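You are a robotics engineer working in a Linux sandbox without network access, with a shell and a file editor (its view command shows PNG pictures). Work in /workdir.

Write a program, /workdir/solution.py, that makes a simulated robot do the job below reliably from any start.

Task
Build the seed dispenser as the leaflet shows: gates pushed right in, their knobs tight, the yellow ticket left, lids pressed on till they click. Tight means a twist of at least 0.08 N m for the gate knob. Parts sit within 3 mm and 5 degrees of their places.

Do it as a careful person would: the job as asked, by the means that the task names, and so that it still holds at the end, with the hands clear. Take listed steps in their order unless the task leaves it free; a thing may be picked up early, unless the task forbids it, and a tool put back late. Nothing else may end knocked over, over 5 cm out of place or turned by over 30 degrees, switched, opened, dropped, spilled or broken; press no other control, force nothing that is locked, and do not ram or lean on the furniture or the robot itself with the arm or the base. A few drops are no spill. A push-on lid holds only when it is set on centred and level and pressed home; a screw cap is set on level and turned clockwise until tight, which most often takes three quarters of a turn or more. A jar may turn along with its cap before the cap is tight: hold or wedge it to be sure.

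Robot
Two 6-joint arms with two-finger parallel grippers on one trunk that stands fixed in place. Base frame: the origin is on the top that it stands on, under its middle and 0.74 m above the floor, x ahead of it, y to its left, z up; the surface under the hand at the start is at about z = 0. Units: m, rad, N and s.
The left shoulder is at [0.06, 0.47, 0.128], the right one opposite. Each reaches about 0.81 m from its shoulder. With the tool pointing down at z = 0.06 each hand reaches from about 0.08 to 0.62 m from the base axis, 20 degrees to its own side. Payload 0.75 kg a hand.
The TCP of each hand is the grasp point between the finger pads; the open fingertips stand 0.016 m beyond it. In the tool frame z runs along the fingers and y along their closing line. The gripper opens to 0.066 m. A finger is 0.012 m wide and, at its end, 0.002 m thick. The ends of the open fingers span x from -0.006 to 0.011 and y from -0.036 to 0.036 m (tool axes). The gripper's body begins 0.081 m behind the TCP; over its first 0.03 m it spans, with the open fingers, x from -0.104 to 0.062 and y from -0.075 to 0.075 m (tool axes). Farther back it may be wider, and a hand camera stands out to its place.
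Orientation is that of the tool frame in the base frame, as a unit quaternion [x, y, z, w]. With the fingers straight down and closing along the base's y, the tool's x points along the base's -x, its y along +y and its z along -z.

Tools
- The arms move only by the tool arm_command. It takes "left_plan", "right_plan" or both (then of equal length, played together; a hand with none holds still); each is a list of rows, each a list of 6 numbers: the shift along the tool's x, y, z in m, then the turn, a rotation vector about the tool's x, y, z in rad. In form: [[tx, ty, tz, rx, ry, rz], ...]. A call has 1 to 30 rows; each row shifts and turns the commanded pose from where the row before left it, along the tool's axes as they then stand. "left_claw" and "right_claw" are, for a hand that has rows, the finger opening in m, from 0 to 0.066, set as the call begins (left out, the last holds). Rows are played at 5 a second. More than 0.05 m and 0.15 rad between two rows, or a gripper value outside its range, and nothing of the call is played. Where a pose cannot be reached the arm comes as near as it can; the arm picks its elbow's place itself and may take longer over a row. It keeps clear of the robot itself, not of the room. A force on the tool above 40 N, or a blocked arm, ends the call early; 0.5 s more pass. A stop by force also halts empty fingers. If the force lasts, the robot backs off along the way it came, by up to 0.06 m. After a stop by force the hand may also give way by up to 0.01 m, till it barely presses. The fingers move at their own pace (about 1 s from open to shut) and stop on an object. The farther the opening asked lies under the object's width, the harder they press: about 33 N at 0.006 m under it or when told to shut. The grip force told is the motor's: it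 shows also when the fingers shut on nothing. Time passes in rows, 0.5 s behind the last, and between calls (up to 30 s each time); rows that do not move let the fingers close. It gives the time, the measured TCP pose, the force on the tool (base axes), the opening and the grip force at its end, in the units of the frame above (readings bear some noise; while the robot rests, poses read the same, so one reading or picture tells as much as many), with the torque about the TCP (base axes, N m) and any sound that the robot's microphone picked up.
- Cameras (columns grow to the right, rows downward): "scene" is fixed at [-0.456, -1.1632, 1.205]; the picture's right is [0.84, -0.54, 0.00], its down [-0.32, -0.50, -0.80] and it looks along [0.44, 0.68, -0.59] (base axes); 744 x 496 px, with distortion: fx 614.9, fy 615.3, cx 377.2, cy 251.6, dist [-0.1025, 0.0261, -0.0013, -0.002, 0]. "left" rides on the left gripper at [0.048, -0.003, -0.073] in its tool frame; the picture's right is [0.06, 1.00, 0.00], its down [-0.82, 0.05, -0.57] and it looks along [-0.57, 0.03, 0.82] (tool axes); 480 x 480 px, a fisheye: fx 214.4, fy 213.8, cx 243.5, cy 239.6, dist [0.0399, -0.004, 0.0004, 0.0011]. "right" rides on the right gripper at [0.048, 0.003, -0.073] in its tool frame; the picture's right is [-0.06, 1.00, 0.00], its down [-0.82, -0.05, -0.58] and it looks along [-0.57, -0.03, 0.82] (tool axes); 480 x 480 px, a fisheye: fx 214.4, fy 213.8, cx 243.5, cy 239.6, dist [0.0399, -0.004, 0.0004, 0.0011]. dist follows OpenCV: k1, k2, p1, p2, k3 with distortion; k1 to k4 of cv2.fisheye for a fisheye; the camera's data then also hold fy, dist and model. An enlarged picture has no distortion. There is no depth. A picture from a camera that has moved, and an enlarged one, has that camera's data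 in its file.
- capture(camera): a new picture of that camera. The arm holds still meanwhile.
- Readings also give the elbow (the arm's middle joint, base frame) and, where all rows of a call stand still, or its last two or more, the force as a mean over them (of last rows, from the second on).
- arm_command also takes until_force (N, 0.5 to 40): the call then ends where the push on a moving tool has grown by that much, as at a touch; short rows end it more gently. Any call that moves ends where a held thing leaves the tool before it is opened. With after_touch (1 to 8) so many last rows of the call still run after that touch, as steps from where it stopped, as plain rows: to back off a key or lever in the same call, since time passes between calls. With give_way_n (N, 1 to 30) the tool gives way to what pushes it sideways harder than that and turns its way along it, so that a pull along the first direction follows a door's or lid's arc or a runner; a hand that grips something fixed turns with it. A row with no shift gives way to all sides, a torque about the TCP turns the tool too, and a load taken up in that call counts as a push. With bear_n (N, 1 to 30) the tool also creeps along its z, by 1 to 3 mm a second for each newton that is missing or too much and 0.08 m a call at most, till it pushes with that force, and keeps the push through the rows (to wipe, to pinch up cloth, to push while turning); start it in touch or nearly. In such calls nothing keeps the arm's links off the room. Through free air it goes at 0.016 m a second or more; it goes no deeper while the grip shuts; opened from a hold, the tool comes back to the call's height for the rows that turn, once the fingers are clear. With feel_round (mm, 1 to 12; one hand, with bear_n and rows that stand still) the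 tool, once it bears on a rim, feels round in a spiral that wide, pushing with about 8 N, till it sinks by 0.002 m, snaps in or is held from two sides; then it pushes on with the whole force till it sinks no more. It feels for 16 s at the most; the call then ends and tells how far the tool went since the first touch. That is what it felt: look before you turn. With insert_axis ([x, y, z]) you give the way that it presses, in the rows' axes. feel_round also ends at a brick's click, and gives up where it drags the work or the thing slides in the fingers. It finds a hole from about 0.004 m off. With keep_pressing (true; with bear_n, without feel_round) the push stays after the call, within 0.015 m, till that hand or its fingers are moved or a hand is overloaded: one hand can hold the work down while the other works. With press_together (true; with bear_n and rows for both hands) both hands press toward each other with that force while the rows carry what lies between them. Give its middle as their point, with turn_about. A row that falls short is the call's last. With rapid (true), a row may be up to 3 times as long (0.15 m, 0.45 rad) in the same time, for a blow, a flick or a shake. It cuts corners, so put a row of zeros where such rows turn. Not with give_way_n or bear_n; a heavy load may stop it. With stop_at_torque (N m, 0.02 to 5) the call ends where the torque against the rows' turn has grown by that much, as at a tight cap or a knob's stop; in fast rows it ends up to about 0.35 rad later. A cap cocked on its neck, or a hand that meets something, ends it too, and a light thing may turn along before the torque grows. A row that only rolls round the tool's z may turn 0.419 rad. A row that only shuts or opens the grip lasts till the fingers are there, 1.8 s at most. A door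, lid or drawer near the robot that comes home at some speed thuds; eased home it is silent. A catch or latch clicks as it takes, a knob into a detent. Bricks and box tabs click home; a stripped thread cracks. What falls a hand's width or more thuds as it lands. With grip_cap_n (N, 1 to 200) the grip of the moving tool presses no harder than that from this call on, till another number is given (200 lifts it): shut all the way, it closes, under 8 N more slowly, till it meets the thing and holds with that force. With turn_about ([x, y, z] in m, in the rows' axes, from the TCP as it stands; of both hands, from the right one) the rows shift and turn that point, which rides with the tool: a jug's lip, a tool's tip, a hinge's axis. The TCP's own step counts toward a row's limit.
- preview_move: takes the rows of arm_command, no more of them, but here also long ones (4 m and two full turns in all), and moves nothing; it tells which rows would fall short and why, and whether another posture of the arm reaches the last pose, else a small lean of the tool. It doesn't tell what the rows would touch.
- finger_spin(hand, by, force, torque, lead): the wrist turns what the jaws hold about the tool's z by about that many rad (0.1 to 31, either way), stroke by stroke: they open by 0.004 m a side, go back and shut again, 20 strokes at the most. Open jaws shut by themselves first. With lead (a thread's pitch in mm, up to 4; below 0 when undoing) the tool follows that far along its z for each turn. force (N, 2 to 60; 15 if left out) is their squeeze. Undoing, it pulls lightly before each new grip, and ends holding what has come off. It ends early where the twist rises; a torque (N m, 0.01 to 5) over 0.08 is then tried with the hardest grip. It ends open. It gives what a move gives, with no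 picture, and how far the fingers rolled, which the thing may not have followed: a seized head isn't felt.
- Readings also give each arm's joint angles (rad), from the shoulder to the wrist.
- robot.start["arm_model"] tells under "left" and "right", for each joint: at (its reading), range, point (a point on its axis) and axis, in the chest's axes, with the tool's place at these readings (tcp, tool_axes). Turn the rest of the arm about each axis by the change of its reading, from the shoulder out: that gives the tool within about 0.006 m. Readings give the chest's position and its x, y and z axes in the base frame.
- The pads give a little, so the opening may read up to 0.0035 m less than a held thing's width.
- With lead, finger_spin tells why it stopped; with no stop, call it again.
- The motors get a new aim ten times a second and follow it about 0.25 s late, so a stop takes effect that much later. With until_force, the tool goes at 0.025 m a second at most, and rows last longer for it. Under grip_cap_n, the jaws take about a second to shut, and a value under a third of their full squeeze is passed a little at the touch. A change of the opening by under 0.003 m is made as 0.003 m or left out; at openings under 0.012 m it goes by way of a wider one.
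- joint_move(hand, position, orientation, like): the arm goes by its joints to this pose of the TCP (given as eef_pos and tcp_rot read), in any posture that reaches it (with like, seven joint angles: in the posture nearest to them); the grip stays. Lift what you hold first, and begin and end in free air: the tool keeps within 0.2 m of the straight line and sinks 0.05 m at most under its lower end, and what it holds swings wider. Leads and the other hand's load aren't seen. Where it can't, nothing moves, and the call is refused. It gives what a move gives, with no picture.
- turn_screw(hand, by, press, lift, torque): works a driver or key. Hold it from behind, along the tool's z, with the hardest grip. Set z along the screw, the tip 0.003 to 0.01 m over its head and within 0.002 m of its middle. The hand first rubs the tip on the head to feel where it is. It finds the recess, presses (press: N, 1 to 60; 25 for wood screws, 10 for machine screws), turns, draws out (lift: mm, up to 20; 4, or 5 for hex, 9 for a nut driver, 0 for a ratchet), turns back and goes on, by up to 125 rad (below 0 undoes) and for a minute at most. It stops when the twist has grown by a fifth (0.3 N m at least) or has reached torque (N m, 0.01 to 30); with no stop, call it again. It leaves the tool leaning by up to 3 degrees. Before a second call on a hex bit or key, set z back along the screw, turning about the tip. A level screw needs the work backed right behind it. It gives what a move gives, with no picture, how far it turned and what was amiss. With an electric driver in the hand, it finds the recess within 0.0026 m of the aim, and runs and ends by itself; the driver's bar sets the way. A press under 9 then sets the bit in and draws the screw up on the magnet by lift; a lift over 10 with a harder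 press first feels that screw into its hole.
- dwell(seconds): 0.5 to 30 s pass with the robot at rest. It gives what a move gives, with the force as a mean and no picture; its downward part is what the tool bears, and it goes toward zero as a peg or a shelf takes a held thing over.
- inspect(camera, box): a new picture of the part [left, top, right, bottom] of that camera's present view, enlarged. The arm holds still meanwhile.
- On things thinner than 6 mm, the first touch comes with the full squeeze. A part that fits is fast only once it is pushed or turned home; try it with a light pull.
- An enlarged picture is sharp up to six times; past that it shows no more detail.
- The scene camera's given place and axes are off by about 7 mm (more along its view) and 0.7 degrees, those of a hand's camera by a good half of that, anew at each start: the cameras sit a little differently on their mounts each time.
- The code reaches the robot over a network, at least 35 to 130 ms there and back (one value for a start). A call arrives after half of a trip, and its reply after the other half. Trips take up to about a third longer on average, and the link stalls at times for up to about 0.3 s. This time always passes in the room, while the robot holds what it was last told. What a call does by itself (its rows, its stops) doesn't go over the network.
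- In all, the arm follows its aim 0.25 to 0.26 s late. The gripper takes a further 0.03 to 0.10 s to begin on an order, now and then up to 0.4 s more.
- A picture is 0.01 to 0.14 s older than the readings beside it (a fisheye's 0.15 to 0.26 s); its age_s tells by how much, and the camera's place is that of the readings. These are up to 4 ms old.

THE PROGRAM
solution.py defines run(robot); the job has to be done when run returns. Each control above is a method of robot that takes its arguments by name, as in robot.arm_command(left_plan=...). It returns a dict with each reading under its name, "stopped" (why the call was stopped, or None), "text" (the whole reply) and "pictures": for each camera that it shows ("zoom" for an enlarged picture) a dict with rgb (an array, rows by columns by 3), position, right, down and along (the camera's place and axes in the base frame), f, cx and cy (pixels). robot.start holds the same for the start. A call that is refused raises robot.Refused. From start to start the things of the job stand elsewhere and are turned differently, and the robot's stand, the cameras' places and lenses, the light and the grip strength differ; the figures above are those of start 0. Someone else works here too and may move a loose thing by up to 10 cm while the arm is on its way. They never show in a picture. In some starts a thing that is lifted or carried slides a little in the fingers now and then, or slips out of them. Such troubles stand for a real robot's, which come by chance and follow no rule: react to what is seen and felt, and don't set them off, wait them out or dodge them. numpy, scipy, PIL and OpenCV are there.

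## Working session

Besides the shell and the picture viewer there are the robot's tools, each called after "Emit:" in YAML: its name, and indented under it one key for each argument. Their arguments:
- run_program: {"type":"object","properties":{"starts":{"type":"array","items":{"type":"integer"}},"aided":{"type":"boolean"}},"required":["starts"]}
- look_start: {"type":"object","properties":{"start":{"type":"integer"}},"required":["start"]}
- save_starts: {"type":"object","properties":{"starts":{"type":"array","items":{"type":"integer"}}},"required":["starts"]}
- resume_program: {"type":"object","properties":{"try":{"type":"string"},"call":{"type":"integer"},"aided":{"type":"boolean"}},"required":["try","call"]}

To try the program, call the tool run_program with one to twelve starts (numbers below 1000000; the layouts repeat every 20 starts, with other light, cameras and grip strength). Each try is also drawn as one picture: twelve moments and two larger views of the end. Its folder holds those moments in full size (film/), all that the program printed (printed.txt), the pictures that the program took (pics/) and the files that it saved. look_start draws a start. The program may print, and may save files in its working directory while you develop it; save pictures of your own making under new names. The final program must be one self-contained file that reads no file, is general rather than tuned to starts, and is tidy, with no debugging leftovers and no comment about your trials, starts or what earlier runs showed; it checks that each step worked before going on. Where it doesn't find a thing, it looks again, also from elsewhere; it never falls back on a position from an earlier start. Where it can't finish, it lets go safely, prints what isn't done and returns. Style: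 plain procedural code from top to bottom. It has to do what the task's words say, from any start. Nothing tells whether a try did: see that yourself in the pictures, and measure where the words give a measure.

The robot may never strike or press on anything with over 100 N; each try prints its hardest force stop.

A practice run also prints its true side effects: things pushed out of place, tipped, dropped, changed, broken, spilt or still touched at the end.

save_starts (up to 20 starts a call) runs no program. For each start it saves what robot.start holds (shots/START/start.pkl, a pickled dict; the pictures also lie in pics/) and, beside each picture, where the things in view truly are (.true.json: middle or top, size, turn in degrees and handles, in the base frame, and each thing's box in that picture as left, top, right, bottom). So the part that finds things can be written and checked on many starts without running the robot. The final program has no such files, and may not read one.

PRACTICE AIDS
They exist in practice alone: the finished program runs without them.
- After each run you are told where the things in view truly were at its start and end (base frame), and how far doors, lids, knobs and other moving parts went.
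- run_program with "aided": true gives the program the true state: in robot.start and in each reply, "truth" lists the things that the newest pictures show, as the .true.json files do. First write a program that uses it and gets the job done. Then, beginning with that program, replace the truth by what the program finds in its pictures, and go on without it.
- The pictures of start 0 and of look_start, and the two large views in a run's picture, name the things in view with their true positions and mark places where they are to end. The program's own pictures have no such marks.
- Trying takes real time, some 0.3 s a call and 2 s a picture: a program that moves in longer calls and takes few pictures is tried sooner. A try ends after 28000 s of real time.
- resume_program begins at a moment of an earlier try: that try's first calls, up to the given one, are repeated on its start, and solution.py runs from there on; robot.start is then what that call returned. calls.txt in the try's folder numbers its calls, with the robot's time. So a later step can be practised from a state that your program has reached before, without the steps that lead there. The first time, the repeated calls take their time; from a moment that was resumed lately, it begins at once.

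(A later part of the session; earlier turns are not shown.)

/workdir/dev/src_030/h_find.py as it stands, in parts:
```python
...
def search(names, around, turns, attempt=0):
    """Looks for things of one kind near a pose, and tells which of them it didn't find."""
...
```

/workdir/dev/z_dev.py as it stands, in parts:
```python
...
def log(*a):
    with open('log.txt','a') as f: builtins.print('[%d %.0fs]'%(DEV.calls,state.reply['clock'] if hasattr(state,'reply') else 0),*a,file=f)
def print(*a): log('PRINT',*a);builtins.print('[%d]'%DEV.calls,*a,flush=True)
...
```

```bash
cd /workdir; cat src/k_fit.py src/m_main.py; cat dev/z_dev.py; cat dev/go.sh dev/build.sh; ls dev
```

```text
# ---------------------------------------------------------------- fitting a held part into its seat

STIFFNESS, JOINT_STIFFNESS = 1000.0, np.array([150, 220, 320, 90, 110, 25])
THREAD, PITCH, TIGHT = 0.0068, 0.001, 0.2


def play_of(name):
    """How far a mounted part may lie from the middle of its seat."""
    return spread((2.5, 0.4, 0.3), (0.3, 0.3, 0.8)) if kind_of(name) == "gate" else spread(0.4, 0.4)


def tool_for(name, seat, distance):
    return short_of(seat, distance) @ inv(state.value[name])


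def offset_from(name, seat):
    """How far a part is from its seat: the distance still to go, the shift aside, and the turn."""
    d = untwist(inv(short_of(seat, 0)) @ where(name))
    return d[:3] @ seat.out, d[:3] - (d[:3] @ seat.out) * seat.out, d[3:]


def shown_share(eye, model, T, bodies):
    points = carry(T, some_points(model))
    clear = ~hidden(some_points(model), carry(inv(T), eye), model["opaque"])
    count = clear.sum()
    for other, U in in_the_way(eye, model, T, bodies):
        clear &= ~hidden(carry(inv(U), points), carry(inv(U), eye), other["opaque"])
    return clear.sum() / max(1, count)


def watch(hand, name, seat):
    """Takes the idle hand to where its camera shows a part go into its seat."""
    worker, model = other_hand(hand), MODELS[kind_of(name)]
    working = [reach_for(worker, tool_for(name, seat, d)) for d in (seat.depth + 0.005, 0.02)]
    busy = [body for q in working for body in hand_bodies(true_tool(worker, q), 0.066) + link_bodies(worker, q)]
    obstacles = obstacles_for(hand, extra=busy)
    T = short_of(seat, seat.depth)
    target = carry(T, middle_of(model) * [1, 1, 0.5])
    choices = []
    for yaw in range(0, 121, 15):
        for tilt in (40, 55, 70, 85):
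            for distance in (0.18, 0.24, 0.3):
                tool = pointing(*target, yaw_of(T) + (yaw if hand == "right" else -yaw), tilt) @ pose(-0.045, 0, 0.073 - distance)
                q = joints_to(hand, tool)
                if q is not None and q[2] > 0.6:
                    choices.append((abs(yaw - 50) / 150 + abs(tilt - 62) / 150 + distance, q, tool))
    usable = []
    for cost, q, tool in choices:
        if arm_clearance(hand, q, obstacles, 0.066, 0.03) > 0.024:
            eye = carry(tool, state.value[hand + " camera"][:3, 3])
            cost -= shown_share(eye, model, T, thing_bodies([name]) + busy[:3])
            cost -= shown_share(eye, MODELS[kind_of(seat.holder)], where(seat.holder), thing_bodies([name, seat.holder]))
            usable.append((cost, q, tool))
    for _, q, tool in sorted(usable, key=lambda c: c[0])[:6]:
        if find_path(hand, q) is not None:
            return travel(hand, tool, claw=0.066)


def look_at_joint(name, seat):
    """Looks at a part and its seat with both cameras. Tells whether the part was seen."""
    built = [thing for thing in with_contents("foot") if thing != name]
    near = [seat.holder] + [thing for thing in with_contents(seat.holder) if thing not in (name, seat.holder)]
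    views = [photograph(hand, outline_of([name] + near)) for hand in HANDS if not state.parked[hand]]
    if not any([sense(view, body) for view in views for body in ([built] if seat.holder == "foot" else [built, near])]):
        raise Trouble("the dispenser is not where it was", "foot")
    return sense_together(views, name, leeway_of(name))


def tip_of(name, seat):
    """The middle of the end of a held part that goes in first, in the tool frame."""
    return carry(state.value[name], np.where(seat.out < 0, MODELS[kind_of(name)]["high"], 0))


def line_up(hand, name, seat):
    """Brings a held part's tip to just before the mouth of its seat, by the pictures."""
    loosen("foot", NUDGED)
    if seat.holder != "foot":
        loosen(seat.holder, play_of(seat.holder))
    loosen(name, about_pinch(name, SLIDING))
    if not look_at_joint(name, seat):
        raise Trouble("the %s is not in the hand" % kind_of(name))
    glide(hand, raised(tool_for(name, seat, seat.depth + 0.013), seat.steps[0, 1]), 0.006)
    nudge(hand, raised(tool_for(name, seat, seat.depth + 0.009), seat.steps[0, 1]), tip_of(name, seat))
    look_at_joint(name, seat)


def advance(hand, name, seat, distance, aside=(0, 0, 0)):
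    """A short move to that far from the seat, but never back."""
    distance = min(distance, offset_from(name, seat)[0])
    nudge(hand, short_of(seat, distance) @ pose(*aside) @ inv(state.value[name]), tip_of(name, seat))


def has_entered(name, seat):
    return offset_from(name, seat)[0] < seat.depth + seat.steps[-2, 0] - 0.0002


def press(hand, seat, force):
    """Pushes toward a seat till the hand has fallen as far behind its command as that force takes."""
    way = -where(seat.holder)[:3, :3] @ seat.out
    start, sent = where(hand)[:3, 3], 0.0
    for step in range(6):
        missing = force / STIFFNESS - sent + (where(hand)[:3, 3] - start) @ way
        if missing < 0.0008:
            break
        send(hand, [joints_for(hand, pose(*way * missing) @ tool_at(hand, state.aim[hand]))], 0.003, rest=1)
        sent += missing


def roll(hand, angle, step, **limit):
    """Turns the tool about its own axis, clockwise for a positive angle. Tells whether a limit stopped it."""
    for part in np.diff(np.linspace(0, angle, 1 + int(np.ceil(abs(angle) / step / 30)))):
        count = int(np.ceil(abs(part) / step))
        note(state.robot.arm_command(**{hand + "_plan": [[0, 0, 0, 0, 0, part / count]] * count}, **limit))
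        state.aim[hand] = state.aim[hand] + np.eye(6)[5] * MIRROR[hand] * part
        if state.reply["stopped"]:
            state.aim[hand] = state.q[hand]
            if "torque" not in state.reply["stopped"]:
                raise Trouble("the %s arm was stopped: %s" % (hand, state.reply["stopped"]))
            return True
    return False


def room_to_roll(hand, way):
    """How far the wrist can still turn clockwise (way 1) or back (way -1)."""
    return way * 2.7 - MIRROR[hand][5] * state.aim[hand][5]


def feels_tight(hand):
    """Twists a little further, step by step, till the knob resists with well over the torque that is asked."""
    for step in range(10):
        roll(hand, 0.025, 0.025)
        if -np.dot(state.reply[hand + "_moment"], where(hand)[:3, 2]) > TIGHT:
            return True
    return False


def screw_on(hand, name, seat):
    """Turns a knob that sits on its stud, stroke by stroke, till it is tight."""
    park(other_hand(hand))
    advance(hand, name, seat, THREAD - 0.003)
    turned = 0.0
    for stroke in range(11):
        angle = room_to_roll(hand, 1)
        if roll(hand, angle, 0.3 if turned < 24 else 0.1, stop_at_torque=0.1) and feels_tight(hand):
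            return relax(hand)
        turned += angle
        if stroke == 0:
            relax(hand)
        set_claw(hand, 0.038)
        roll(hand, room_to_roll(hand, -1), 0.4)
        centred = where(hand).copy()
        centred[:3, 3] = (short_of(seat, max(0, THREAD - PITCH * turned / (2 * np.pi))) @ state.grip[hand].tool)[:3, 3]
        steer(hand, centred, within=1.5, tries=1)
        set_claw(hand, 0.0)
        if abs(opening_of(hand) - state.grip[hand].width) > 0.004:
            raise Trouble("the knob has left the fingers")
    raise Trouble("the knob doesn't get tight")


def click_on(hand, name, seat):
    """Presses a lid harder and harder till it clicks."""
    state.clicked = False
    glide(hand, tool_for(name, seat, 0), 0.003)
    brace = -2.5 * jacobian(hand, state.q[hand])[2] / JOINT_STIFFNESS
    for step in range(16):
        clicked = state.clicked
        send(hand, [state.aim[hand] + brace], 0.003, rest=1)
        if clicked or state.reply[hand + "_force"][2] > 35:
            break
    if not state.clicked:
        relax(hand)
        raise Trouble("the lid doesn't click")


def lead_in(hand, name, seat):
    """Carries a held part to its seat and leads its tip in."""
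    to_go, aside, _ = offset_from(name, seat)
    if to_go < seat.approach and np.linalg.norm(aside) < 0.015:
        glide(hand, pose(*where(seat.holder)[:3, :3] @ seat.out * (seat.approach - to_go)) @ where(hand), 0.006, rest=2)
    travel(hand, raised(tool_for(name, seat, seat.approach), seat.steps[0, 1]))
    if seat.approach > seat.depth + 0.03:
        look_at_joint(name, seat)
        steer(hand, tool_for(name, seat, seat.approach - 0.005), within=2)
        glide(hand, tool_for(name, seat, seat.depth + 0.027), 0.008)
    watch(other_hand(hand), name, seat)
    for attempt in range(4):
        line_up(hand, name, seat)
        for before, high in seat.steps:
            advance(hand, name, seat, seat.depth + before, (0, 0, high))
        if not has_entered(name, seat):
            relax(hand)
            look_at_joint(name, seat)
        if has_entered(name, seat):
            return
        glide(hand, tool_for(name, seat, seat.depth + 0.02), 0.006, rest=2)
    raise Trouble("the %s won't go in" % kind_of(name))


def drive_home(hand, name, seat):
    """Takes a part that has entered its seat the rest of the way, and lets go of it."""
    if kind_of(name) == "knob":
        screw_on(hand, name, seat)
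        slot = seat_for("gate", seat.side)
        press(hand, slot, slot.force)
        believe(seat.holder, slot.holder, slot.pose, play_of(seat.holder))
    elif kind_of(name) == "lid":
        click_on(hand, name, seat)
    else:
        glide(hand, tool_for(name, seat, seat.drop), 0.004)
        press(hand, seat, seat.force)
    relax(hand)
    left_at = inv(where(seat.holder)) @ where(name) @ pose(0, 0, -seat.drop)
    believe(name, seat.holder, seat.pose if kind_of(name) in ("knob", "pane") else left_at,
            spread((1, 0.3, 1.5), (0.3, 0.5, 0.3)) if kind_of(name) == "pane" else spread(1.5, 1.2))
    withdraw(hand)
    look_at_joint(name, seat)


def sits_right(name, seat):
    to_go, aside, skewed = offset_from(name, seat)
    if kind_of(name) == "knob":
        return abs(to_go) < 0.002 and sits_right(seat.holder, seat_for("gate", seat.side))
    return abs(to_go) < 0.002 and np.linalg.norm(aside) < 0.0025 and np.linalg.norm(skewed) < 3 * DEG


def install(hand, name, seat):
    lead_in(hand, name, seat)
    drive_home(hand, name, seat)
    if not sits_right(name, seat):
        raise Trouble("the %s is not in its place" % kind_of(name))
    believe(name, seat.holder, seat.pose, play_of(name))


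# ---------------------------------------------------------------- the job

def back_off(hand):
    """Draws an empty hand back from whatever it was at."""
    if opening_of(hand) < 0.06:
        set_claw(hand, max(opening_of(hand) + 0.012, state.grip[hand].opening if hand in state.grip else 0))
    for T in (backed(where(hand), 0.04), raised(where(hand), 0.04)):
        if joints_to(hand, T) is not None:
            return glide(hand, T, 0.009)


def recover():
    """Finds out what the hands still hold, and where the things are that have gone astray."""
    for hand in HANDS:
        regain_aim(hand)
        send(hand, [state.aim[hand]], rest=3)
        for name in held_in(hand):
            if not is_held(hand, name):
                believe(name, None, level(where(name)), ON_TABLE)
                state.astray.add(name)
        if not held_in(hand) and not state.parked[hand]:
            back_off(hand)
    for name in sorted(state.astray):
        find([name], level(where(name)), 90)
        state.astray.remove(name)


def mount(kind, side):
    """One step of the leaflet, tried again after each trouble."""
    for attempt in range(6):
        try:
            if attempt:
                recover()
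            seat = seat_for(kind, side)
            names = [name for name in state.things if kind_of(name) == kind and name not in state.mounted.values()]
            name = fetch(["ticket 1" if side > 0 else "ticket 2"] if kind == "ticket" else names, seat)
            install("left", name, seat)
            state.mounted[kind, side] = name
            return
        except Trouble as trouble:
            print("%s: %s" % (kind, trouble.args[0]))
            state.astray.update(trouble.args[1:])
    raise Trouble("the %s could not be mounted" % kind)


# ================================================================ dev instrumentation
import time, pickle, os, traceback
from PIL import Image
np.set_printoptions(precision=2,suppress=True,linewidth=200)
DEV=SimpleNamespace(calls=0,shots=[],t0=time.time(),cpu0=time.process_time(),moves=[],n=0,verbose=False)
U6=np.array([1e3,1e3,1e3,1/DEG,1/DEG,1/DEG])
class Counted:
    def __init__(s,r): s.r=r; s.start=r.start; s.Refused=r.Refused
    def __getattr__(s,k):
        f=getattr(s.r,k)
        def g(**a):
            DEV.calls+=1; r=f(**a)
            if k!='inspect':
                extra=[l for l in r['text'].split('\n') if not l.startswith(('clock','left_','right_','chest','left joints','right joints','truth'))]
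                if extra: log('   >',k,' | '.join(extra)[:400])
            return r
        return g
import builtins
def log(*a):
    with open('log.txt','a') as f: builtins.print('[%d %.0fs]'%(DEV.calls,state.reply['clock'] if hasattr(state,'reply') else 0),*a,file=f)
def print(*a): log('PRINT',*a);builtins.print('[%d]'%DEV.calls,*a,flush=True)
def show(T): return np.r_[T[:3,3]*1e3,Rotation.from_matrix(T[:3,:3]).as_euler('ZYX',degrees=True)[::-1]]
def draw(view,model,T,label,prior=None):
    im=(255*(view['rgb']/255.)**.75).astype(np.uint8)[::-1,::-1].copy()
    C=where(view['hand']+' camera') if 'eye0' not in view else view['eye0']
    for P,col in ((prior,(0,255,255)),(T,(255,0,0))):
        if P is None: continue
        s=sight(view,model,inv(C)@P)
        for x,y in np.round(479-s['uv']).astype(int)[::1 if P is T else 4]: im[y,x]=col
    cv2.putText(im,label,(3,14),0,.45,(255,0,255),1)
    DEV.n+=1;os.makedirs('ov',exist_ok=True);Image.fromarray(im).save('ov/%04d_%d.jpg'%(DEV.n,DEV.calls),quality=92)
_accept=accept
def accept(view,name,found,floor,centre):
    d=untwist(inv(where(name))@found['pose']);sd=np.sqrt(np.diag(relative(name,view['hand']+' camera')[1]))
    log('  accept #%d'%DEV.n,view['hand'][0],name,'m=%.2f n=%d'%(found['match'],found['count']),'d',(d*U6).round(1),'sd',(sd*U6).round(1))
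    _accept(view,name,found,floor,centre)
_sense=sense
def sense(view,names,*a,**k):
    DEV.last=None;m=_sense(view,names,*a,**k)
    if not m: log('  NO MATCH #%d'%DEV.n,view['hand'][0],names[:2],DEV.last)
    return m
_fit_in=fit_in
def fit_in(view,model,T,cov,blockers,start=None):
    f=_fit_in(view,model,T,cov,blockers,start)
    DEV.last=(round(f['match'],2),f['count'])
    if not getattr(DEV,'quiet',0): draw(view,model,f['pose'],'%d %s m=%.2f n=%d'%(DEV.n+1,view['hand'],f['match'],f['count']),T)
    return f
_guesses=guesses
def guesses(view,model,*a):
    DEV.quiet=1;r=_guesses(view,model,*a);DEV.quiet=0
    log('  guesses',['%.2f/%.1f@%d,%d,%d'%(f['match'],f['share'],*show(f['pose'])[[0,1,5]]) for f in r])
    if r: draw(view,model,r[0]['pose'],'%d sweep %.2f'%(DEV.n+1,r[0]['match']))
    return r
_send=send
def send(hand,path,*a,**k):
    q0=state.q[hand];_send(hand,path,*a,**k)
    if DEV.verbose and hand=='left' and DEV.verbose[0] in state.parent:
        s=DEV.verbose
        if state.parent[s[0]]==hand and not getattr(DEV,'screw',0): o=offset_from(*s);log('    mv go %.1f aside %s turn %s F %s M %s e %s op %.1f'%(o[0]*1e3,(o[1]*1e3).round(1),(o[2]/DEG).round(1),state.reply[hand+'_force'],state.reply[hand+'_moment'],((state.aim[hand]-state.q[hand])/DEG).round(1),opening_of(hand)*1e3))
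    DEV.moves.append((DEV.calls,hand,q0,state.q[hand],state.aim[hand],state.reply[hand+'_force'],state.reply[hand+'_moment']))
def report():
    for n in state.slot:
        if n=='probe': continue
        v=state.value[n];sd=np.sqrt(np.diag(state.cov)[state.slot[n]])
        if v.ndim==1: print('  ',n.ljust(14),v/DEG,sd/DEG)
        else: print('  ',n.ljust(14),str(state.parent[n]).ljust(9),show(v).round(1),(sd*U6).round(1))
def checkpoint(tag):
    os.makedirs('ck',exist_ok=True)
    pickle.dump({k:v for k,v in vars(state).items() if k!='robot'},open('ck/%d.pkl'%DEV.calls,'wb'))
    log('CHECKPOINT',tag,'call',DEV.calls,'real %.0f cpu %.0f'%(time.time()-DEV.t0,time.process_time()-DEV.cpu0))
def restore(robot,path):
    vars(state).update(pickle.load(open(path,'rb')));state.robot=robot
    for k,v in dict(way={h:np.zeros(6) for h in HANDS},droop={h:np.zeros(6) for h in HANDS},furniture=[(POLE,np.eye(4))],astray=set(),unsure=set(),clicked=False,grip={}).items(): vars(state).setdefault(k,v)
    if not state.mounted: state.mounted={('foot',0):'foot'}
    for (k,s),n in state.mounted.items():
        if k in('bracket','spout'): state.value[n]=seat_for(k,s).pose
    for h in HANDS:
        for n in held_in(h): loosen(n,spread(1.5,1.5))
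    DEV.calls=int(os.path.basename(path)[:-4]);note(robot.start)
def finish():
    pickle.dump(DEV.moves,open('moves.pkl','wb'));print('END mounted',len(state.mounted)-1,'real %.0f cpu %.0f'%(time.time()-DEV.t0,time.process_time()-DEV.cpu0))
def wrap(fname,before=None,after=None):
    f=globals()[fname]
    def g(*a,**k):
        if before: before(*a,**k)
        r=f(*a,**k)
        if after: after(r,*a,**k)
        return r
    globals()[fname]=g
def gdesc(g):
    T=g.tool@inv(PINCH);return 'grip %s yaw %d tilt %d'%((T[:3,3]*1e3).round(),round(np.degrees(np.arctan2(T[1,1],T[0,1]))-90+180)%360-180,round(np.degrees(np.arccos(-T[2,2]))))
def osum(name,seat):
    o=offset_from(name,seat);return 'go %.1f aside %s turn %s'%(o[0]*1e3,(o[1]*1e3).round(1),(o[2]/DEG).round(1))
wrap('grasp',lambda h,n,g,t:log('GRASP',h,n,gdesc(g),show(where(n)).round()),lambda r,h,n,g,t:log('  opening %.1f'%(opening_of(h)*1e3),'grip',state.reply[h+'_gripper_force']))
wrap('check_held',None,lambda r,h,n:log('  in hand',show(PINCH@state.value[n]@state.grip[h].tool@inv(PINCH)).round(1)))
wrap('put_down',lambda h,n,T:log('PUT',h,n,show(T).round()))
def _inst(h,n,s): DEV.verbose=(n,s);checkpoint('holding '+n)
wrap('install',_inst)
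wrap('look_at_joint',None,lambda r,n,s:log('  LOOK',n,r,osum(n,s)))
wrap('has_entered',None,lambda r,n,s:log('ENTER',n,r,osum(n,s)))
wrap('mount',lambda k,s:log('STEP',k,s),lambda r,k,s:checkpoint('done %s %d'%(k,s)))
def _scr(*a): DEV.screw=1
def _scr2(*a): DEV.screw=0
wrap('screw_on',_scr,_scr2)
wrap('roll',None,lambda r,h,a,s,**k:log('    roll %.2f'%a,r,osum(*DEV.verbose),'Mz',state.reply[h+'_moment'][2]) if a>0 else 0)
def _ph(v,*a,**k):
    os.makedirs('ph',exist_ok=True)
    pickle.dump(({k:v for k,v in vars(state).items() if k not in('robot','reply')},{k:x for k,x in state.reply.items() if k!='pictures'},{k:x for k,x in v.items() if k not in('tone',)}),open('ph/%d.pkl'%DEV.calls,'wb'))
wrap('photograph',None,_ph)
def _bel(n,p,v,c):
    if n in state.things and state.parent.get(n)==p and p is not None and getattr(DEV,'tog',0): log('  SHIFTED',n,(untwist(inv(state.value[n])@v)*U6).round(1))
wrap('believe',_bel)
def _t1(*a): DEV.tog=1
def _t0(*a): DEV.tog=0
wrap('sense_together',_t1,_t0)
wrap('recover',lambda:(log('RECOVER',{h:(held_in(h),opening_of(h)) for h in HANDS},state.astray),checkpoint('trouble')))
wrap('search',None,lambda r,n,a,*k:log('SEARCH',n,show(a)[[0,1,5]].round(),'left',r))
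def steps(robot,ck,last=99):
    robot=Counted(robot)
    try:
        if ck: restore(robot,ck)
        else: start_beliefs(robot);refresh();survey();checkpoint('survey')
        for kind,side in (LEAFLET[:last] if isinstance(last,int) else last):
            if (kind,side) in state.mounted: continue
            mount(kind,side)
    except Exception as e: log(traceback.format_exc());print('ENDED BY',repr(e))
    finish()
#!/bin/bash
# go.sh RUN CALL LAST : dev build that resumes from a checkpoint
if [ "$1" = "-" ]; then ck=None; else ck="'$(ls -d /workdir/runs/$1*|head -1)/ck/$2.pkl'"; fi
echo "def run(robot): steps(robot,$ck,${3:-99})" > /workdir/dev/main.py
/workdir/dev/build.sh z_dev.py main.py; python -m py_compile /workdir/solution.py
#!/bin/bash
# build.sh [dev files...]
cd /workdir/src; cat [a-y]_*.py $(for f in "$@"; do echo /workdir/dev/$f; done) > /workdir/solution.py
base.py
build.sh
cal1.pkl
cal2.pkl
edge.py
exp1.py
exp2.py
exp3.py
exp4.py
exp5.py
geom.py
go.sh
gridv.py
kin.py
main.py
mock.py
models0.py
mont.py
ov.sh
par.json
pfit.py
ph.py
plan_test.py
src_030
stats.py
sub.py
t1.py
t10.py
t2.py
t3.py
t4.py
t5.py
t6.py
t7.py
t8.py
t9.py
tools.py
u1.py
u2.py
u3.py
u4.py
u5.py
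u6.py
v1.py
v2.py
w1.py
x1.py
z_dev.py
```

```bash
cd /workdir; ls runs; df -h . | tail -1; for d in runs/030_*; do echo "== $d"; grep -E "PRINT" $d/log.txt | cut -c1-140 | head -14; done
```

```text
002_start1
003_start1
004_start1
005_start1
006_start1
007_start1
008_start1
009_start1
010_start1
011_start1
012_start1
013_start1
014_start1
015_start1
016_start1
017_start1
018_start1
019_start1
020_start1
021_start1
022_start1
023_start1
024_start1
025_start1
026_start1
027_start1
028_start1
029_start11
029_start2
029_start3
029_start6
030_start0
030_start10
030_start11
030_start12
030_start2
030_start3
030_start4
030_start5
030_start6
030_start7
030_start8
030_start9
031_start4
/dev/vda        252G  6.7G   75G   9% /
== runs/030_start0
[163 272s] PRINT ENDED BY Trouble("can't find the knob")
[163 272s] PRINT END mounted 0 real 350 cpu 34
== runs/030_start10
[1081 1538s] PRINT END mounted 19 real 1920 cpu 121
== runs/030_start11
[209 284s] PRINT pan: the pan is not where it was
[374 510s] PRINT spout: the fingers missed the spout
[391 528s] PRINT spout: the fingers missed the spout
[408 546s] PRINT spout: the fingers missed the spout
[1095 1594s] PRINT lid: no hand can take the lid
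[1101 1628s] PRINT lid: no hand can take the lid
[1106 1659s] PRINT lid: no hand can take the lid
[1111 1693s] PRINT lid: no hand can take the lid
[1116 1728s] PRINT lid: no hand can take the lid
[1119 1758s] PRINT lid: no hand can take the lid
[1119 1758s] PRINT ENDED BY Trouble('the lid could not be mounted')
[1119 1758s] PRINT END mounted 18 real 2233 cpu 288
== runs/030_start12
[143 181s] PRINT pan: the pan is not where it was
[229 287s] PRINT grid: the grid is not in its place
[249 314s] PRINT grid: the left arm has no free way
[1107 1562s] PRINT END mounted 19 real 1949 cpu 127
== runs/030_start2
[315 386s] PRINT spout: the fingers missed the spout
[932 1279s] PRINT pane: the pane is not in its place
[938 1288s] PRINT pane: no hand can take the pane
[944 1295s] PRINT pane: no hand can take the pane
[950 1303s] PRINT pane: no hand can take the pane
[956 1310s] PRINT pane: no hand can take the pane
[959 1314s] PRINT pane: no hand can take the pane
[959 1314s] PRINT ENDED BY Trouble('the pane could not be mounted')
[959 1314s] PRINT END mounted 13 real 1604 cpu 93
== runs/030_start3
[173 216s] PRINT pan: the pan is not in its place
[226 292s] PRINT grid: the grid is not where it was
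[311 388s] PRINT grid: the grid is not in its place
[332 419s] PRINT grid: the left arm has no free way
[335 427s] PRINT grid: the left arm has no free way
[338 436s] PRINT grid: the left arm has no free way
[341 445s] PRINT grid: the left arm has no free way
[341 445s] PRINT ENDED BY Trouble('the grid could not be mounted')
[341 445s] PRINT END mounted 3 real 603 cpu 52
== runs/030_start4
[522 705s] PRINT knob: the knob has left the fingers
[634 920s] PRINT knob: can't find the knob
[682 1013s] PRINT knob: the dispenser is not where it was
[802 1309s] PRINT knob: can't find the foot
[922 1609s] PRINT knob: can't find the foot
[1042 1906s] PRINT knob: can't find the foot
[1042 1906s] PRINT ENDED BY Trouble('the knob could not be mounted')
[1042 1906s] PRINT END mounted 9 real 2348 cpu 304
== runs/030_start5
[1050 1451s] PRINT ticket: the ticket is not in its place
[1056 1460s] PRINT ticket: no hand can take the ticket
[1062 1467s] PRINT ticket: no hand can take the ticket
[1068 1475s] PRINT ticket: no hand can take the ticket
[1073 1481s] PRINT ticket: no hand can take the ticket
[1076 1485s] PRINT ticket: no hand can take the ticket
[1076 1485s] PRINT ENDED BY Trouble('the ticket could not be mounted')
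[1076 1485s] PRINT END mounted 16 real 1818 cpu 109
== runs/030_start6
[699 1004s] PRINT hopper: the hopper is not where it was
[740 1063s] PRINT hopper: the left arm was stopped: stopped in row 5 (left hand): the held thing left the tool; the commanded pose is now th
[838 1270s] PRINT hopper: can't find the hopper
[934 1477s] PRINT hopper: can't find the hopper
[1030 1680s] PRINT hopper: can't find the hopper
[1126 1886s] PRINT hopper: can't find the hopper
[1126 1886s] PRINT ENDED BY Trouble('the hopper could not be mounted')
[1126 1886s] PRINT END mounted 11 real 2199 cpu 292
== runs/030_start7
[223 271s] PRINT grid: the grid is not in its place
[242 298s] PRINT grid: the left arm has no free way
[824 1132s] PRINT hopper: the hopper is not where it was
[832 1141s] PRINT hopper: no hand can take the hopper
[835 1163s] PRINT hopper: no hand can take the hopper
[838 1184s] PRINT hopper: no hand can take the hopper
[841 1204s] PRINT hopper: no hand can take the hopper
[844 1225s] PRINT hopper: no hand can take the hopper
[844 1225s] PRINT ENDED BY Trouble('the hopper could not be mounted')
[844 1225s] PRINT END mounted 12 real 1587 cpu 161
== runs/030_start8
[263 350s] PRINT spout: the fingers missed the spout
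[969 1405s] PRINT ticket: the ticket is not in its place
[975 1414s] PRINT ticket: no hand can take the ticket
[981 1422s] PRINT ticket: no hand can take the ticket
[986 1429s] PRINT ticket: no hand can take the ticket
[991 1435s] PRINT ticket: no hand can take the ticket
[994 1439s] PRINT ticket: no hand can take the ticket
[994 1439s] PRINT ENDED BY Trouble('the ticket could not be mounted')
[994 1439s] PRINT END mounted 15 real 1743 cpu 106
== runs/030_start9
[111 138s] PRINT panel: the left arm was stopped: stopped in row 6 (left hand): the held thing left the tool; the commanded pose is now the 
[189 235s] PRINT panel: the panel is not where it was
[206 252s] PRINT panel: the panel is not where it was
[234 277s] PRINT panel: the panel is not where it was
[259 301s] PRINT panel: the panel is not where it was
[285 326s] PRINT panel: the panel is not where it was
[285 326s] PRINT ENDED BY Trouble('the panel could not be mounted')
[285 326s] PRINT END mounted 1 real 471 cpu 38
```

```bash
cd /workdir; cat dev/ph.py dev/stats.py dev/x1.py dev/ov.sh dev/sub.py; cat /tmp/w/t1.py; ls shots | head -30; ls shots/0
```

```text
import sys,pickle,glob
sys.path.insert(0,'/workdir');sys.path.insert(0,'/workdir/dev')
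import numpy as np
import solution as S
def ph(run,call):
    if isinstance(run,int): run='%03d_*'%run
    st,rep,v=pickle.load(open(glob.glob('/workdir/runs/%s/ph/%d.pkl'%(run,call))[0],'rb'))
    vars(S.state).update(st);S.state.reply=rep;S.refresh()
    return S.prepare(v)
def ob(run,call,name):
    v=ph(run,call);return [v,S.inv(S.where(v['hand']+' camera'))@S.where(name)]
import re,sys,glob,numpy as np,collections
np.set_printoptions(precision=1,suppress=True,linewidth=200)
fin=collections.defaultdict(list);unseen=collections.Counter();ent=collections.defaultdict(list);shift=[];pre=collections.defaultdict(list)
for d in sum([glob.glob('/workdir/runs/%s_start*'%r) for r in sys.argv[1:]],[]):
    L=open(d+'/log.txt').read().split('\n');last=None;lastmv=None
    for i,l in enumerate(L):
        m=re.search(r'LOOK (\w+).* (True|False) go (\S+) aside \[(.*?)\] turn \[(.*?)\]',l)
        if m:
            last=m
            if m.group(2)=='False': unseen[m.group(1)]+=1
        m2=re.search(r'mv go (\S+)',l)
        if m2: lastmv=float(m2.group(1))
        if 'CHECKPOINT done' in l or 'not in its place' in l:
            fin[last.group(1)].append([float(last.group(3)),np.linalg.norm(np.array(last.group(4).split(),float)),np.linalg.norm(np.array(last.group(5).split(),float)),last.group(2)=='True',lastmv])
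        m=re.search(r'ENTER (\w+).* (True|False)',l)
        if m and 'ENTER' not in L[i-1]: ent[m.group(1)].append(m.group(2)=='True')
        if 'SHIFTED' in l: shift.append(d.split('/')[-1]+l)
for k,v in fin.items():
    v=np.array(v);print(k.ljust(8),len(v),'go',np.percentile(v[:,0],[0,10,50,90,100]),'aside',np.percentile(v[:,1],[50,90,100]),'turn',np.percentile(v[:,2],[50,90,100]),'seen',int(v[:,3].sum()),'unseen any',unseen[k],'enter %d/%d'%(sum(ent[k]),len(ent[k])),'held go',np.percentile(v[:,4],[0,50,90,100]))
print('\n'.join(shift))
import sys;sys.path.insert(0,'/workdir/dev')
from ph import *
from PIL import Image
ims=[]
for a in sys.argv[1:]:
    run,c=a.split(':');v=ph(run,int(c));ims.append((255*(v['rgb']/255)**.8).astype(np.uint8)[::-1,::-1])
while len(ims)%4 and len(ims)>4: ims.append(ims[0]*0)
Image.fromarray(np.vstack([np.hstack(ims[i:i+4]) for i in range(0,len(ims),4)])).save('/tmp/a.png')
#!/bin/bash
# ov.sh run cols scale n1 n2 ...
r=$(ls -d /workdir/runs/$1*|head -1); c=$2; s=$3; shift 3; rm -f /tmp/a.png
python /workdir/dev/mont.py /tmp/a.png $c $s $(for n in "$@"; do ls $r/ov/$(printf %04d $n)_*; done)
def sub(f,a,b):
    f='/workdir/src/'+f if not f.startswith('/') else f
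    s=open(f).read();assert s.count(a)==1,(f,s.count(a),a);open(f,'w').write(s.replace(a,b))
import sys;sys.path.insert(0,'/workdir/dev')
from ph import *
import time
for run,c,name in (('030_start6',748,'hopper 1'),('030_start6',750,'hopper 1'),('030_start9',119,'panel 1'),('030_start9',122,'panel 1')):
    v=ph(run,c);kind=S.kind_of(name);around=S.level(S.where(name));S.anchor(v,[name]);v=S.without_known(v,[name])
    cov=S.spread((3,3,2),(.5,.5,3))
    for rest in S.lying_poses(kind):
        t=time.time();m=S.merge([(S.MODELS[kind],rest)])
        S.overlaps=lambda *a:False
        g=S.guesses(v,m,around,0.14,180,cov+S.spread((0,0,4),(5,5,0)),[name])
        print(run,c,[(round(f['match'],2),f['count'],S.show(f['pose']).round().tolist()) for f in g[:3]],round(time.time()-t,1))
0
1
10
11
12
13
14
15
16
17
18
19
2
3
4
5
6
7
8
9
pics
start.pkl
```

```bash
cd /workdir; python dev/stats.py 030; grep -n "STEP pan " -A60 runs/030_start3/log.txt | grep -v accept | cut -c1-190 | head -50
```

```text
panel    21 go [-0.2  0.1  0.5  1.   1.1] aside [0.8 1.1 1.9] turn [0.4 0.6 0.7] seen 21 unseen any 0 enter 21/36 held go [0.  0.6 0.9 1. ]
pan      11 go [-1.2 -0.4  0.9  1.1  1.4] aside [0.8 2.5 4. ] turn [0.5 0.8 2.8] seen 11 unseen any 0 enter 11/14 held go [-0.3  0.5  1.1  2.1]
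grid     12 go [-0.4 -0.1  0.9  2.1 10.8] aside [0.7 2.1 4.4] turn [1.  1.7 7.4] seen 12 unseen any 0 enter 12/18 held go [ 0.1  1.4  3.  10. ]
bracket  9 go [-0.6 -0.5 -0.4 -0.1  0. ] aside [0.6 1.1 1.6] turn [0.7 1.  1.1] seen 9 unseen any 0 enter 9/9 held go [-0.4  0.1  0.9  1.1]
spout    18 go [-0.1  0.   0.3  0.7  0.8] aside [0.6 1.2 1.3] turn [0.3 0.8 1.3] seen 18 unseen any 0 enter 18/18 held go [-0.1  1.2  1.7  2.3]
gate     18 go [-0.7 -0.5 -0.2  0.2  0.4] aside [0.7 0.9 1. ] turn [0.7 1.1 1.6] seen 18 unseen any 0 enter 18/18 held go [-1.  -0.1  0.4  0.6]
knob     16 go [-0.8 -0.4  0.   1.   1.2] aside [0.4 0.7 0.8] turn [1.5 3.  3.5] seen 16 unseen any 0 enter 17/17 held go [1.4 3.5 5.3 6. ]
hopper   13 go [-0.1  0.1  0.4  0.7  0.9] aside [0.5 0.7 1. ] turn [0.6 0.7 0.7] seen 13 unseen any 0 enter 13/15 held go [0.2 0.7 1.3 1.8]
pane     11 go [-2.3  0.1  0.7  0.9  0.9] aside [0.3 0.5 3.2] turn [0.2 0.4 0.4] seen 11 unseen any 0 enter 11/12 held go [16.2 17.8 19.1 21.5]
ticket   9 go [-0.2 -0.   0.3  0.6  0.8] aside [0.5 0.8 1.3] turn [1.7 3.6 3.7] seen 9 unseen any 0 enter 9/9 held go [-0.2  0.4  0.6  0.8]
lid      5 go [0.4 0.5 1.4 1.5 1.6] aside [0.5 0.7 0.8] turn [0.9 1.3 1.3] seen 5 unseen any 0 enter 5/5 held go [0.4 1.  1.5 1.6]
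030_start6[181 216s]   SHIFTED pan [-0.4  0.7 -6.5  0.7  1.3  0.1]
030_start6[204 252s]   SHIFTED grid [-0.5  0.6 -1.8  1.1  0.3  0.1]
030_start10[257 316s]   SHIFTED bracket [ 10.7  -0.   -2.5  -0.  -17.5   0.1]
030_start10[261 327s]   SHIFTED bracket [  2.4  -0.    2.6  -0.3 -11.8   0.1]
030_start10[1014 1450s]   SHIFTED lid 1 [-2.4  0.2  1.   0.7 -2.   0.1]
030_start11[1016 1481s]   SHIFTED ticket 1 [ 0.4 -4.5 -0.7 -6.4 -0.4 -0.5]
030_start3[281 363s]   SHIFTED grid [-3.9 -0.2  3.6 -0.2  0.7  0.1]
030_start3[290 370s]   SHIFTED grid [ 0.1  0.   0.   0.3 -2.3 -0. ]
030_start3[311 388s]   SHIFTED grid [ 2.5  0.4  0.8  1.  -6.8  1.1]
030_start12[1088 1542s]   SHIFTED lid 2 [-0.6  0.5  2.2  0.9 -0.3  0.1]
030_start7[484 614s]   SHIFTED gate 2 [ 0.6  0.4 -1.7  0.7  0.1 -0. ]
157:[133 164s] STEP pan 0
158-[134 170s] GRASP left pan grip [-49.   0.  12.] yaw 90 tilt 0 [415. 285.  -0.  -0.   0.  86.]
161-[144 181s]   opening 2.3 grip 32.8
163-[146 184s]   in hand [-0.4  0.2 -1.9 -0.7 -0.5  0. ]
164-[146 184s] CHECKPOINT holding pan call 146 real 248 cpu 12
165-[148 192s]     mv go 133.3 aside [0.1 1.4 0. ] turn [0.1 0.1 0. ] F [-3.3, 4.9, -3.6] M [-0.14, 0.02, 0.03] e [ 0.1  0.1 -0.5  0.   0.3  0.1] op 2.3
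168-[149 192s]   LOOK pan True go 133.6 aside [-0.3  1.5  0. ] turn [ 0.4  0.4 -0.1]
169-[150 193s]     mv go 131.1 aside [0.4 0.1 0. ] turn [ 0.3  0.4 -0. ] F [-2.1, 2.5, -1.2] M [0.03, 0.19, 0.01] e [ 0.2 -0.   0.2 -0.1 -0.4  0.2] op 2.3
170-[151 196s]     mv go 35.3 aside [ 1.1 -2.7  0. ] turn [-0.3 -0.2  0.1] F [0.4, -1.0, -0.2] M [0.05, 0.23, 0.05] e [ 0.1 -0.   0.9 -0.  -0.7  0. ] op 2.3
175-[154 200s]   LOOK pan True go 32.3 aside [ 0.1 -3.2  0. ] turn [-0.   0.4  0.2]
176-[155 202s]     mv go 17.1 aside [-1.1 -2.   0. ] turn [-0.4  0.2 -0.1] F [1.2, 0.2, -0.1] M [0.05, 0.19, 0.05] e [-0.1 -0.   0.8 -0.4 -0.4  0. ] op 2.3
177-[156 203s]     mv go 12.6 aside [-0.4  1.   0. ] turn [-0.1 -0.2 -0.2] F [1.2, -0.9, 0.9] M [0.07, 0.17, 0.01] e [-0.2  0.1  0.3 -0.   0.1 -0.1] op 2.3
182-[158 203s]   LOOK pan True go 12.9 aside [-0.4  0.8  0. ] turn [-0.2 -0.3 -0.3]
183-[159 204s]     mv go 11.2 aside [-0.2  0.9  0. ] turn [-0.  -0.3 -0.3] F [-2.2, 0.7, -0.7] M [0.09, 0.18, 0.01] e [-0.2  0.3 -0.1  0.3  0.2  0.1] op 2.3
184-[160 205s]     mv go 8.4 aside [-0.8  0.8  0. ] turn [-0.   0.  -0.2] F [-1.7, 1.9, 0.3] M [0.12, 0.12, -0.02] e [-0.2  0.3 -0.3  0.1  0.2  0.2] op 2.3
185-[161 206s]     mv go 5.5 aside [-0.9  0.6  0. ] turn [ 0.2  0.2 -0.2] F [-4.5, 4.0, -1.8] M [0.11, 0.04, -0.02] e [-0.2  0.2 -0.5  0.1  0.2  0.2] op 2.3
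186-[162 206s]     mv go 5.5 aside [ 0.3 -0.6  0. ] turn [ 0.1  0.1 -0.2] F [-4.5, 4.3, -2.0] M [0.04, 0.03, -0.04] e [-0.2  0.2 -0.3  0.   0.1  0.2] op 2.3
187-[163 207s]     mv go 5.3 aside [ 1.8 -1.4  0. ] turn [-0.3 -0.2 -0.1] F [0.8, 0.0, -0.7] M [0.14, 0.1, -0.05] e [-0.1  0.3  0.1  0.1  0.2  0.2] op 2.3
188-[164 208s]     mv go 2.8 aside [ 1.5 -1.2  0. ] turn [-0.4 -0.3 -0.1] F [-0.2, 0.3, 7.2] M [-0.06, -0.1, 0.0] e [0.  0.2 0.6 0.1 0.  0.3] op 2.3
189-[164 208s] ENTER pan True go 2.8 aside [ 1.5 -1.2  0. ] turn [-0.4 -0.3 -0.1]
190-[164 208s] ENTER pan True go 2.8 aside [ 1.5 -1.2  0. ] turn [-0.4 -0.3 -0.1]
191-[165 209s]     mv go 2.4 aside [ 1.5 -0.7  0. ] turn [-0.4 -0.3 -0. ] F [0.7, -1.8, 2.0] M [0.15, -0.19, -0.05] e [ 0.1  0.5  0.6 -0.1  0.4  0.4] op 2.3
192-[166 210s]     mv go 0.0 aside [ 0.9 -0.2  0. ] turn [-0.1 -0.2 -0.1] F [0.6, 0.6, 5.3] M [-0.04, -0.18, -0.1] e [0.  0.4 0.6 0.  0.2 0.4] op 2.6
193-[167 211s]     mv go -0.0 aside [ 0.9 -0.3  0. ] turn [-0.1 -0.2 -0.1] F [-2.2, 2.8, 6.8] M [-0.08, -0.22, -0.12] e [ 0.   0.6  0.8  0.  -0.2  0.4] op 2.6
194-[168 212s]     mv go 0.2 aside [ 0.9 -0.6  0. ] turn [ 0.1 -0.3 -0.4] F [-2.0, 1.9, 1.2] M [-0.02, -0.22, -0.04] e [-0.1 -0.   0.1  0.2  0.1  0.2] op 2.3
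199-[173 216s]   LOOK pan True go 1.1 aside [3.  2.6 0. ] turn [-0.1 -2.7 -0.8]
200-[173 216s] PRINT pan: the pan is not in its place
201-[173 216s] RECOVER {'left': ([], 0.0185), 'right': ([], 0.066)} set()
202-[173 216s] CHECKPOINT trouble call 173 real 298 cpu 14
203-[180 228s] GRASP left pan grip [-49.   0.  12.] yaw -90 tilt 0 [425. 108.  13.  -0.  -3.   4.]
208-[191 239s]   opening 2.3 grip 33.1
209-[192 241s]     mv go 34.2 aside [0.5 4.  0. ] turn [ -2.   -0.3 179.2] F [0.8, -1.5, -4.1] M [-0.09, -0.12, 0.0] e [-0.1 -1.8 -0.2 -0.3  0.1 -0.2] op 2.3
211-[193 241s]   in hand [ 2.3 -0.3  3.1  1.1 -0.1 -0.2]
212-[193 241s] CHECKPOINT holding pan call 193 real 324 cpu 15
213-[194 246s]     mv go 134.0 aside [1.8 0.6 0. ] turn [ -3.9  -0.5 179.1] F [-7.1, 5.8, -4.0] M [-0.1, -0.16, 0.01] e [-0.1  0.1 -0.6 -0.2  0.5  0.1] op 2.3
214-[196 253s]     mv go 121.2 aside [0.8 0.4 0. ] turn [1.  0.7 0.4] F [5.2, -5.7, -1.2] M [0.01, 0.14, 0.01] e [ 0.1 -1.3 -0.5  0.   0.5 -0.3] op 2.3
217-[197 253s]   LOOK pan True go 121.3 aside [0.5 0.  0. ] turn [1.1 0.8 0.5]
```

```bash
cd /workdir; grep -h "RECOVER" runs/030_start6/log.txt runs/030_start9/log.txt runs/030_start4/log.txt | head -8; grep -h -A1 "GRASP.*\(pane\|ticket\|pan \)" runs/030_*/log.txt >/dev/null; python - <<'E'
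import re,glob,collections,numpy as np
op=collections.defaultdict(list)
for d in glob.glob('/workdir/runs/030_*'):
    last=None
    for l in open(d+'/log.txt'):
        m=re.search(r'GRASP (\w+) (\w+).*grip \[(.*?)\] yaw (\S+) tilt (\d+)',l)
        if m: last=(m.group(2),m.group(1),m.group(3).replace(' ','')[:8])
        m=re.search(r'opening (\S+) grip',l)
        if m: op[last].append(float(m.group(1)))
for k,v in sorted(op.items()): print(k,len(v),min(v),max(v))
E
grep -h "find\|SEARCH" runs/030_start0/log.txt | head -20
```

```text
[699 1004s] RECOVER {'left': ([], 0.0419), 'right': ([], 0.066)} {'hopper 1'}
[740 1063s] RECOVER {'left': (['hopper 1'], 0.0), 'right': ([], 0.066)} set()
[838 1270s] RECOVER {'left': ([], 0.066), 'right': ([], 0.066)} {'hopper 1'}
[934 1477s] RECOVER {'left': ([], 0.066), 'right': ([], 0.066)} {'hopper 1'}
[1030 1680s] RECOVER {'left': ([], 0.066), 'right': ([], 0.066)} {'hopper 1'}
[111 138s] RECOVER {'left': (['panel 1'], 0.0), 'right': ([], 0.066)} set()
[189 235s] RECOVER {'left': ([], 0.0299), 'right': ([], 0.066)} {'panel 1'}
[206 252s] RECOVER {'left': ([], 0.0299), 'right': ([], 0.066)} {'panel 1'}
('bracket', 'left', '0.0.23.') 6 52.6 52.8
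('bracket', 'left', '0.0.24.') 3 52.7 52.8
('gate', 'left', '-36.0.11') 12 14.7 15.0
('gate', 'left', '-36.0.12') 6 14.7 15.0
('grid', 'left', '-18.0.10') 3 46.7 46.9
('grid', 'left', '-18.0.9.') 1 46.7 46.7
('grid', 'left', '0.0.10.') 1 46.8 46.8
('grid', 'left', '0.0.8.') 4 46.7 46.8
('grid', 'left', '0.0.9.') 5 46.7 46.9
('hopper', 'left', '0.0.104.') 7 57.0 57.3
('hopper', 'left', '0.0.105.') 5 57.0 57.3
('hopper', 'left', '36.0.107') 2 2.2 2.2
('hopper', 'right', '0.0.104.') 9 57.0 57.3
('hopper', 'right', '8.-28.10') 3 2.0 2.1
('knob', 'left', '-4.0.11.') 18 24.4 25.2
('knob', 'right', '-4.0.11.') 16 24.4 25.2
('lid', 'left', '0.0.18.') 4 6.7 6.8
('lid', 'left', '0.0.19.') 1 6.7 6.7
('pan', 'left', '-49.0.12') 9 2.3 2.5
('pan', 'left', '49.0.12.') 2 2.5 2.5
('pane', 'left', '0.2.59.') 11 1.7 1.9
('pane', 'right', '0.-19.40') 11 1.7 1.9
('panel', 'left', '0.0.100.') 2 11.1 11.2
('panel', 'left', '0.0.98.') 13 11.0 11.2
('panel', 'left', '0.0.99.') 7 11.0 11.2
('spout', 'left', '0.0.57.') 7 47.8 48.0
('spout', 'left', '0.0.58.') 10 47.7 48.0
('spout', 'left', '0.0.59.') 1 47.9 47.9
('spout', 'right', '0.0.57.') 12 47.7 48.0
('spout', 'right', '0.0.58.') 1 48.0 48.0
('ticket', 'left', '0.4.40.') 9 1.7 1.9
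('ticket', 'right', '0.-16.24') 9 1.7 1.9
[21 22s] SEARCH ['foot'] [400. 120.   0.] left []
[24 26s] SEARCH ['pan'] [348. 354.  95.] left []
[27 30s] SEARCH ['bracket'] [143. 313.   0.] left []
[30 35s] SEARCH ['grid'] [544. 300.   0.] left []
[33 38s] SEARCH ['block'] [423. 468.   0.] left []
[37 43s] SEARCH ['gate 1', 'gate 2'] [182. 149.   0.] left []
[46 59s] SEARCH ['spout 1', 'spout 2'] [314. -69.   0.] left []
[50 62s] SEARCH ['hopper 1', 'hopper 2'] [421. -71.   0.] left []
[53 65s] SEARCH ['rack'] [ 382. -209.    0.] left []
[57 70s] SEARCH ['lid 1', 'lid 2'] [163.   1.   0.] left []
[60 73s] SEARCH ['knob 1', 'knob 2'] [ 163. -100.    0.] left ['knob 2']
[62 76s] SEARCH ['knob 2'] [ 163. -100.    0.] left ['knob 2']
[64 80s] SEARCH ['knob 2'] [  33. -100.    0.] left ['knob 2']
[66 83s] SEARCH ['knob 2'] [ 163. -230.    0.] left ['knob 2']
[68 88s] SEARCH ['knob 2'] [163.  30.   0.] left ['knob 2']
[72 91s] SEARCH ['knob 2'] [ 293. -100.    0.] left ['knob 2']
[74 96s] SEARCH ['knob 2'] [  33. -230.    0.] left ['knob 2']
[76 101s] SEARCH ['knob 2'] [33. 30.  0.] left ['knob 2']
[78 105s] SEARCH ['knob 2'] [ 293. -230.    0.] left ['knob 2']
[80 110s] SEARCH ['knob 2'] [293.  30.   0.] left ['knob 2']
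```

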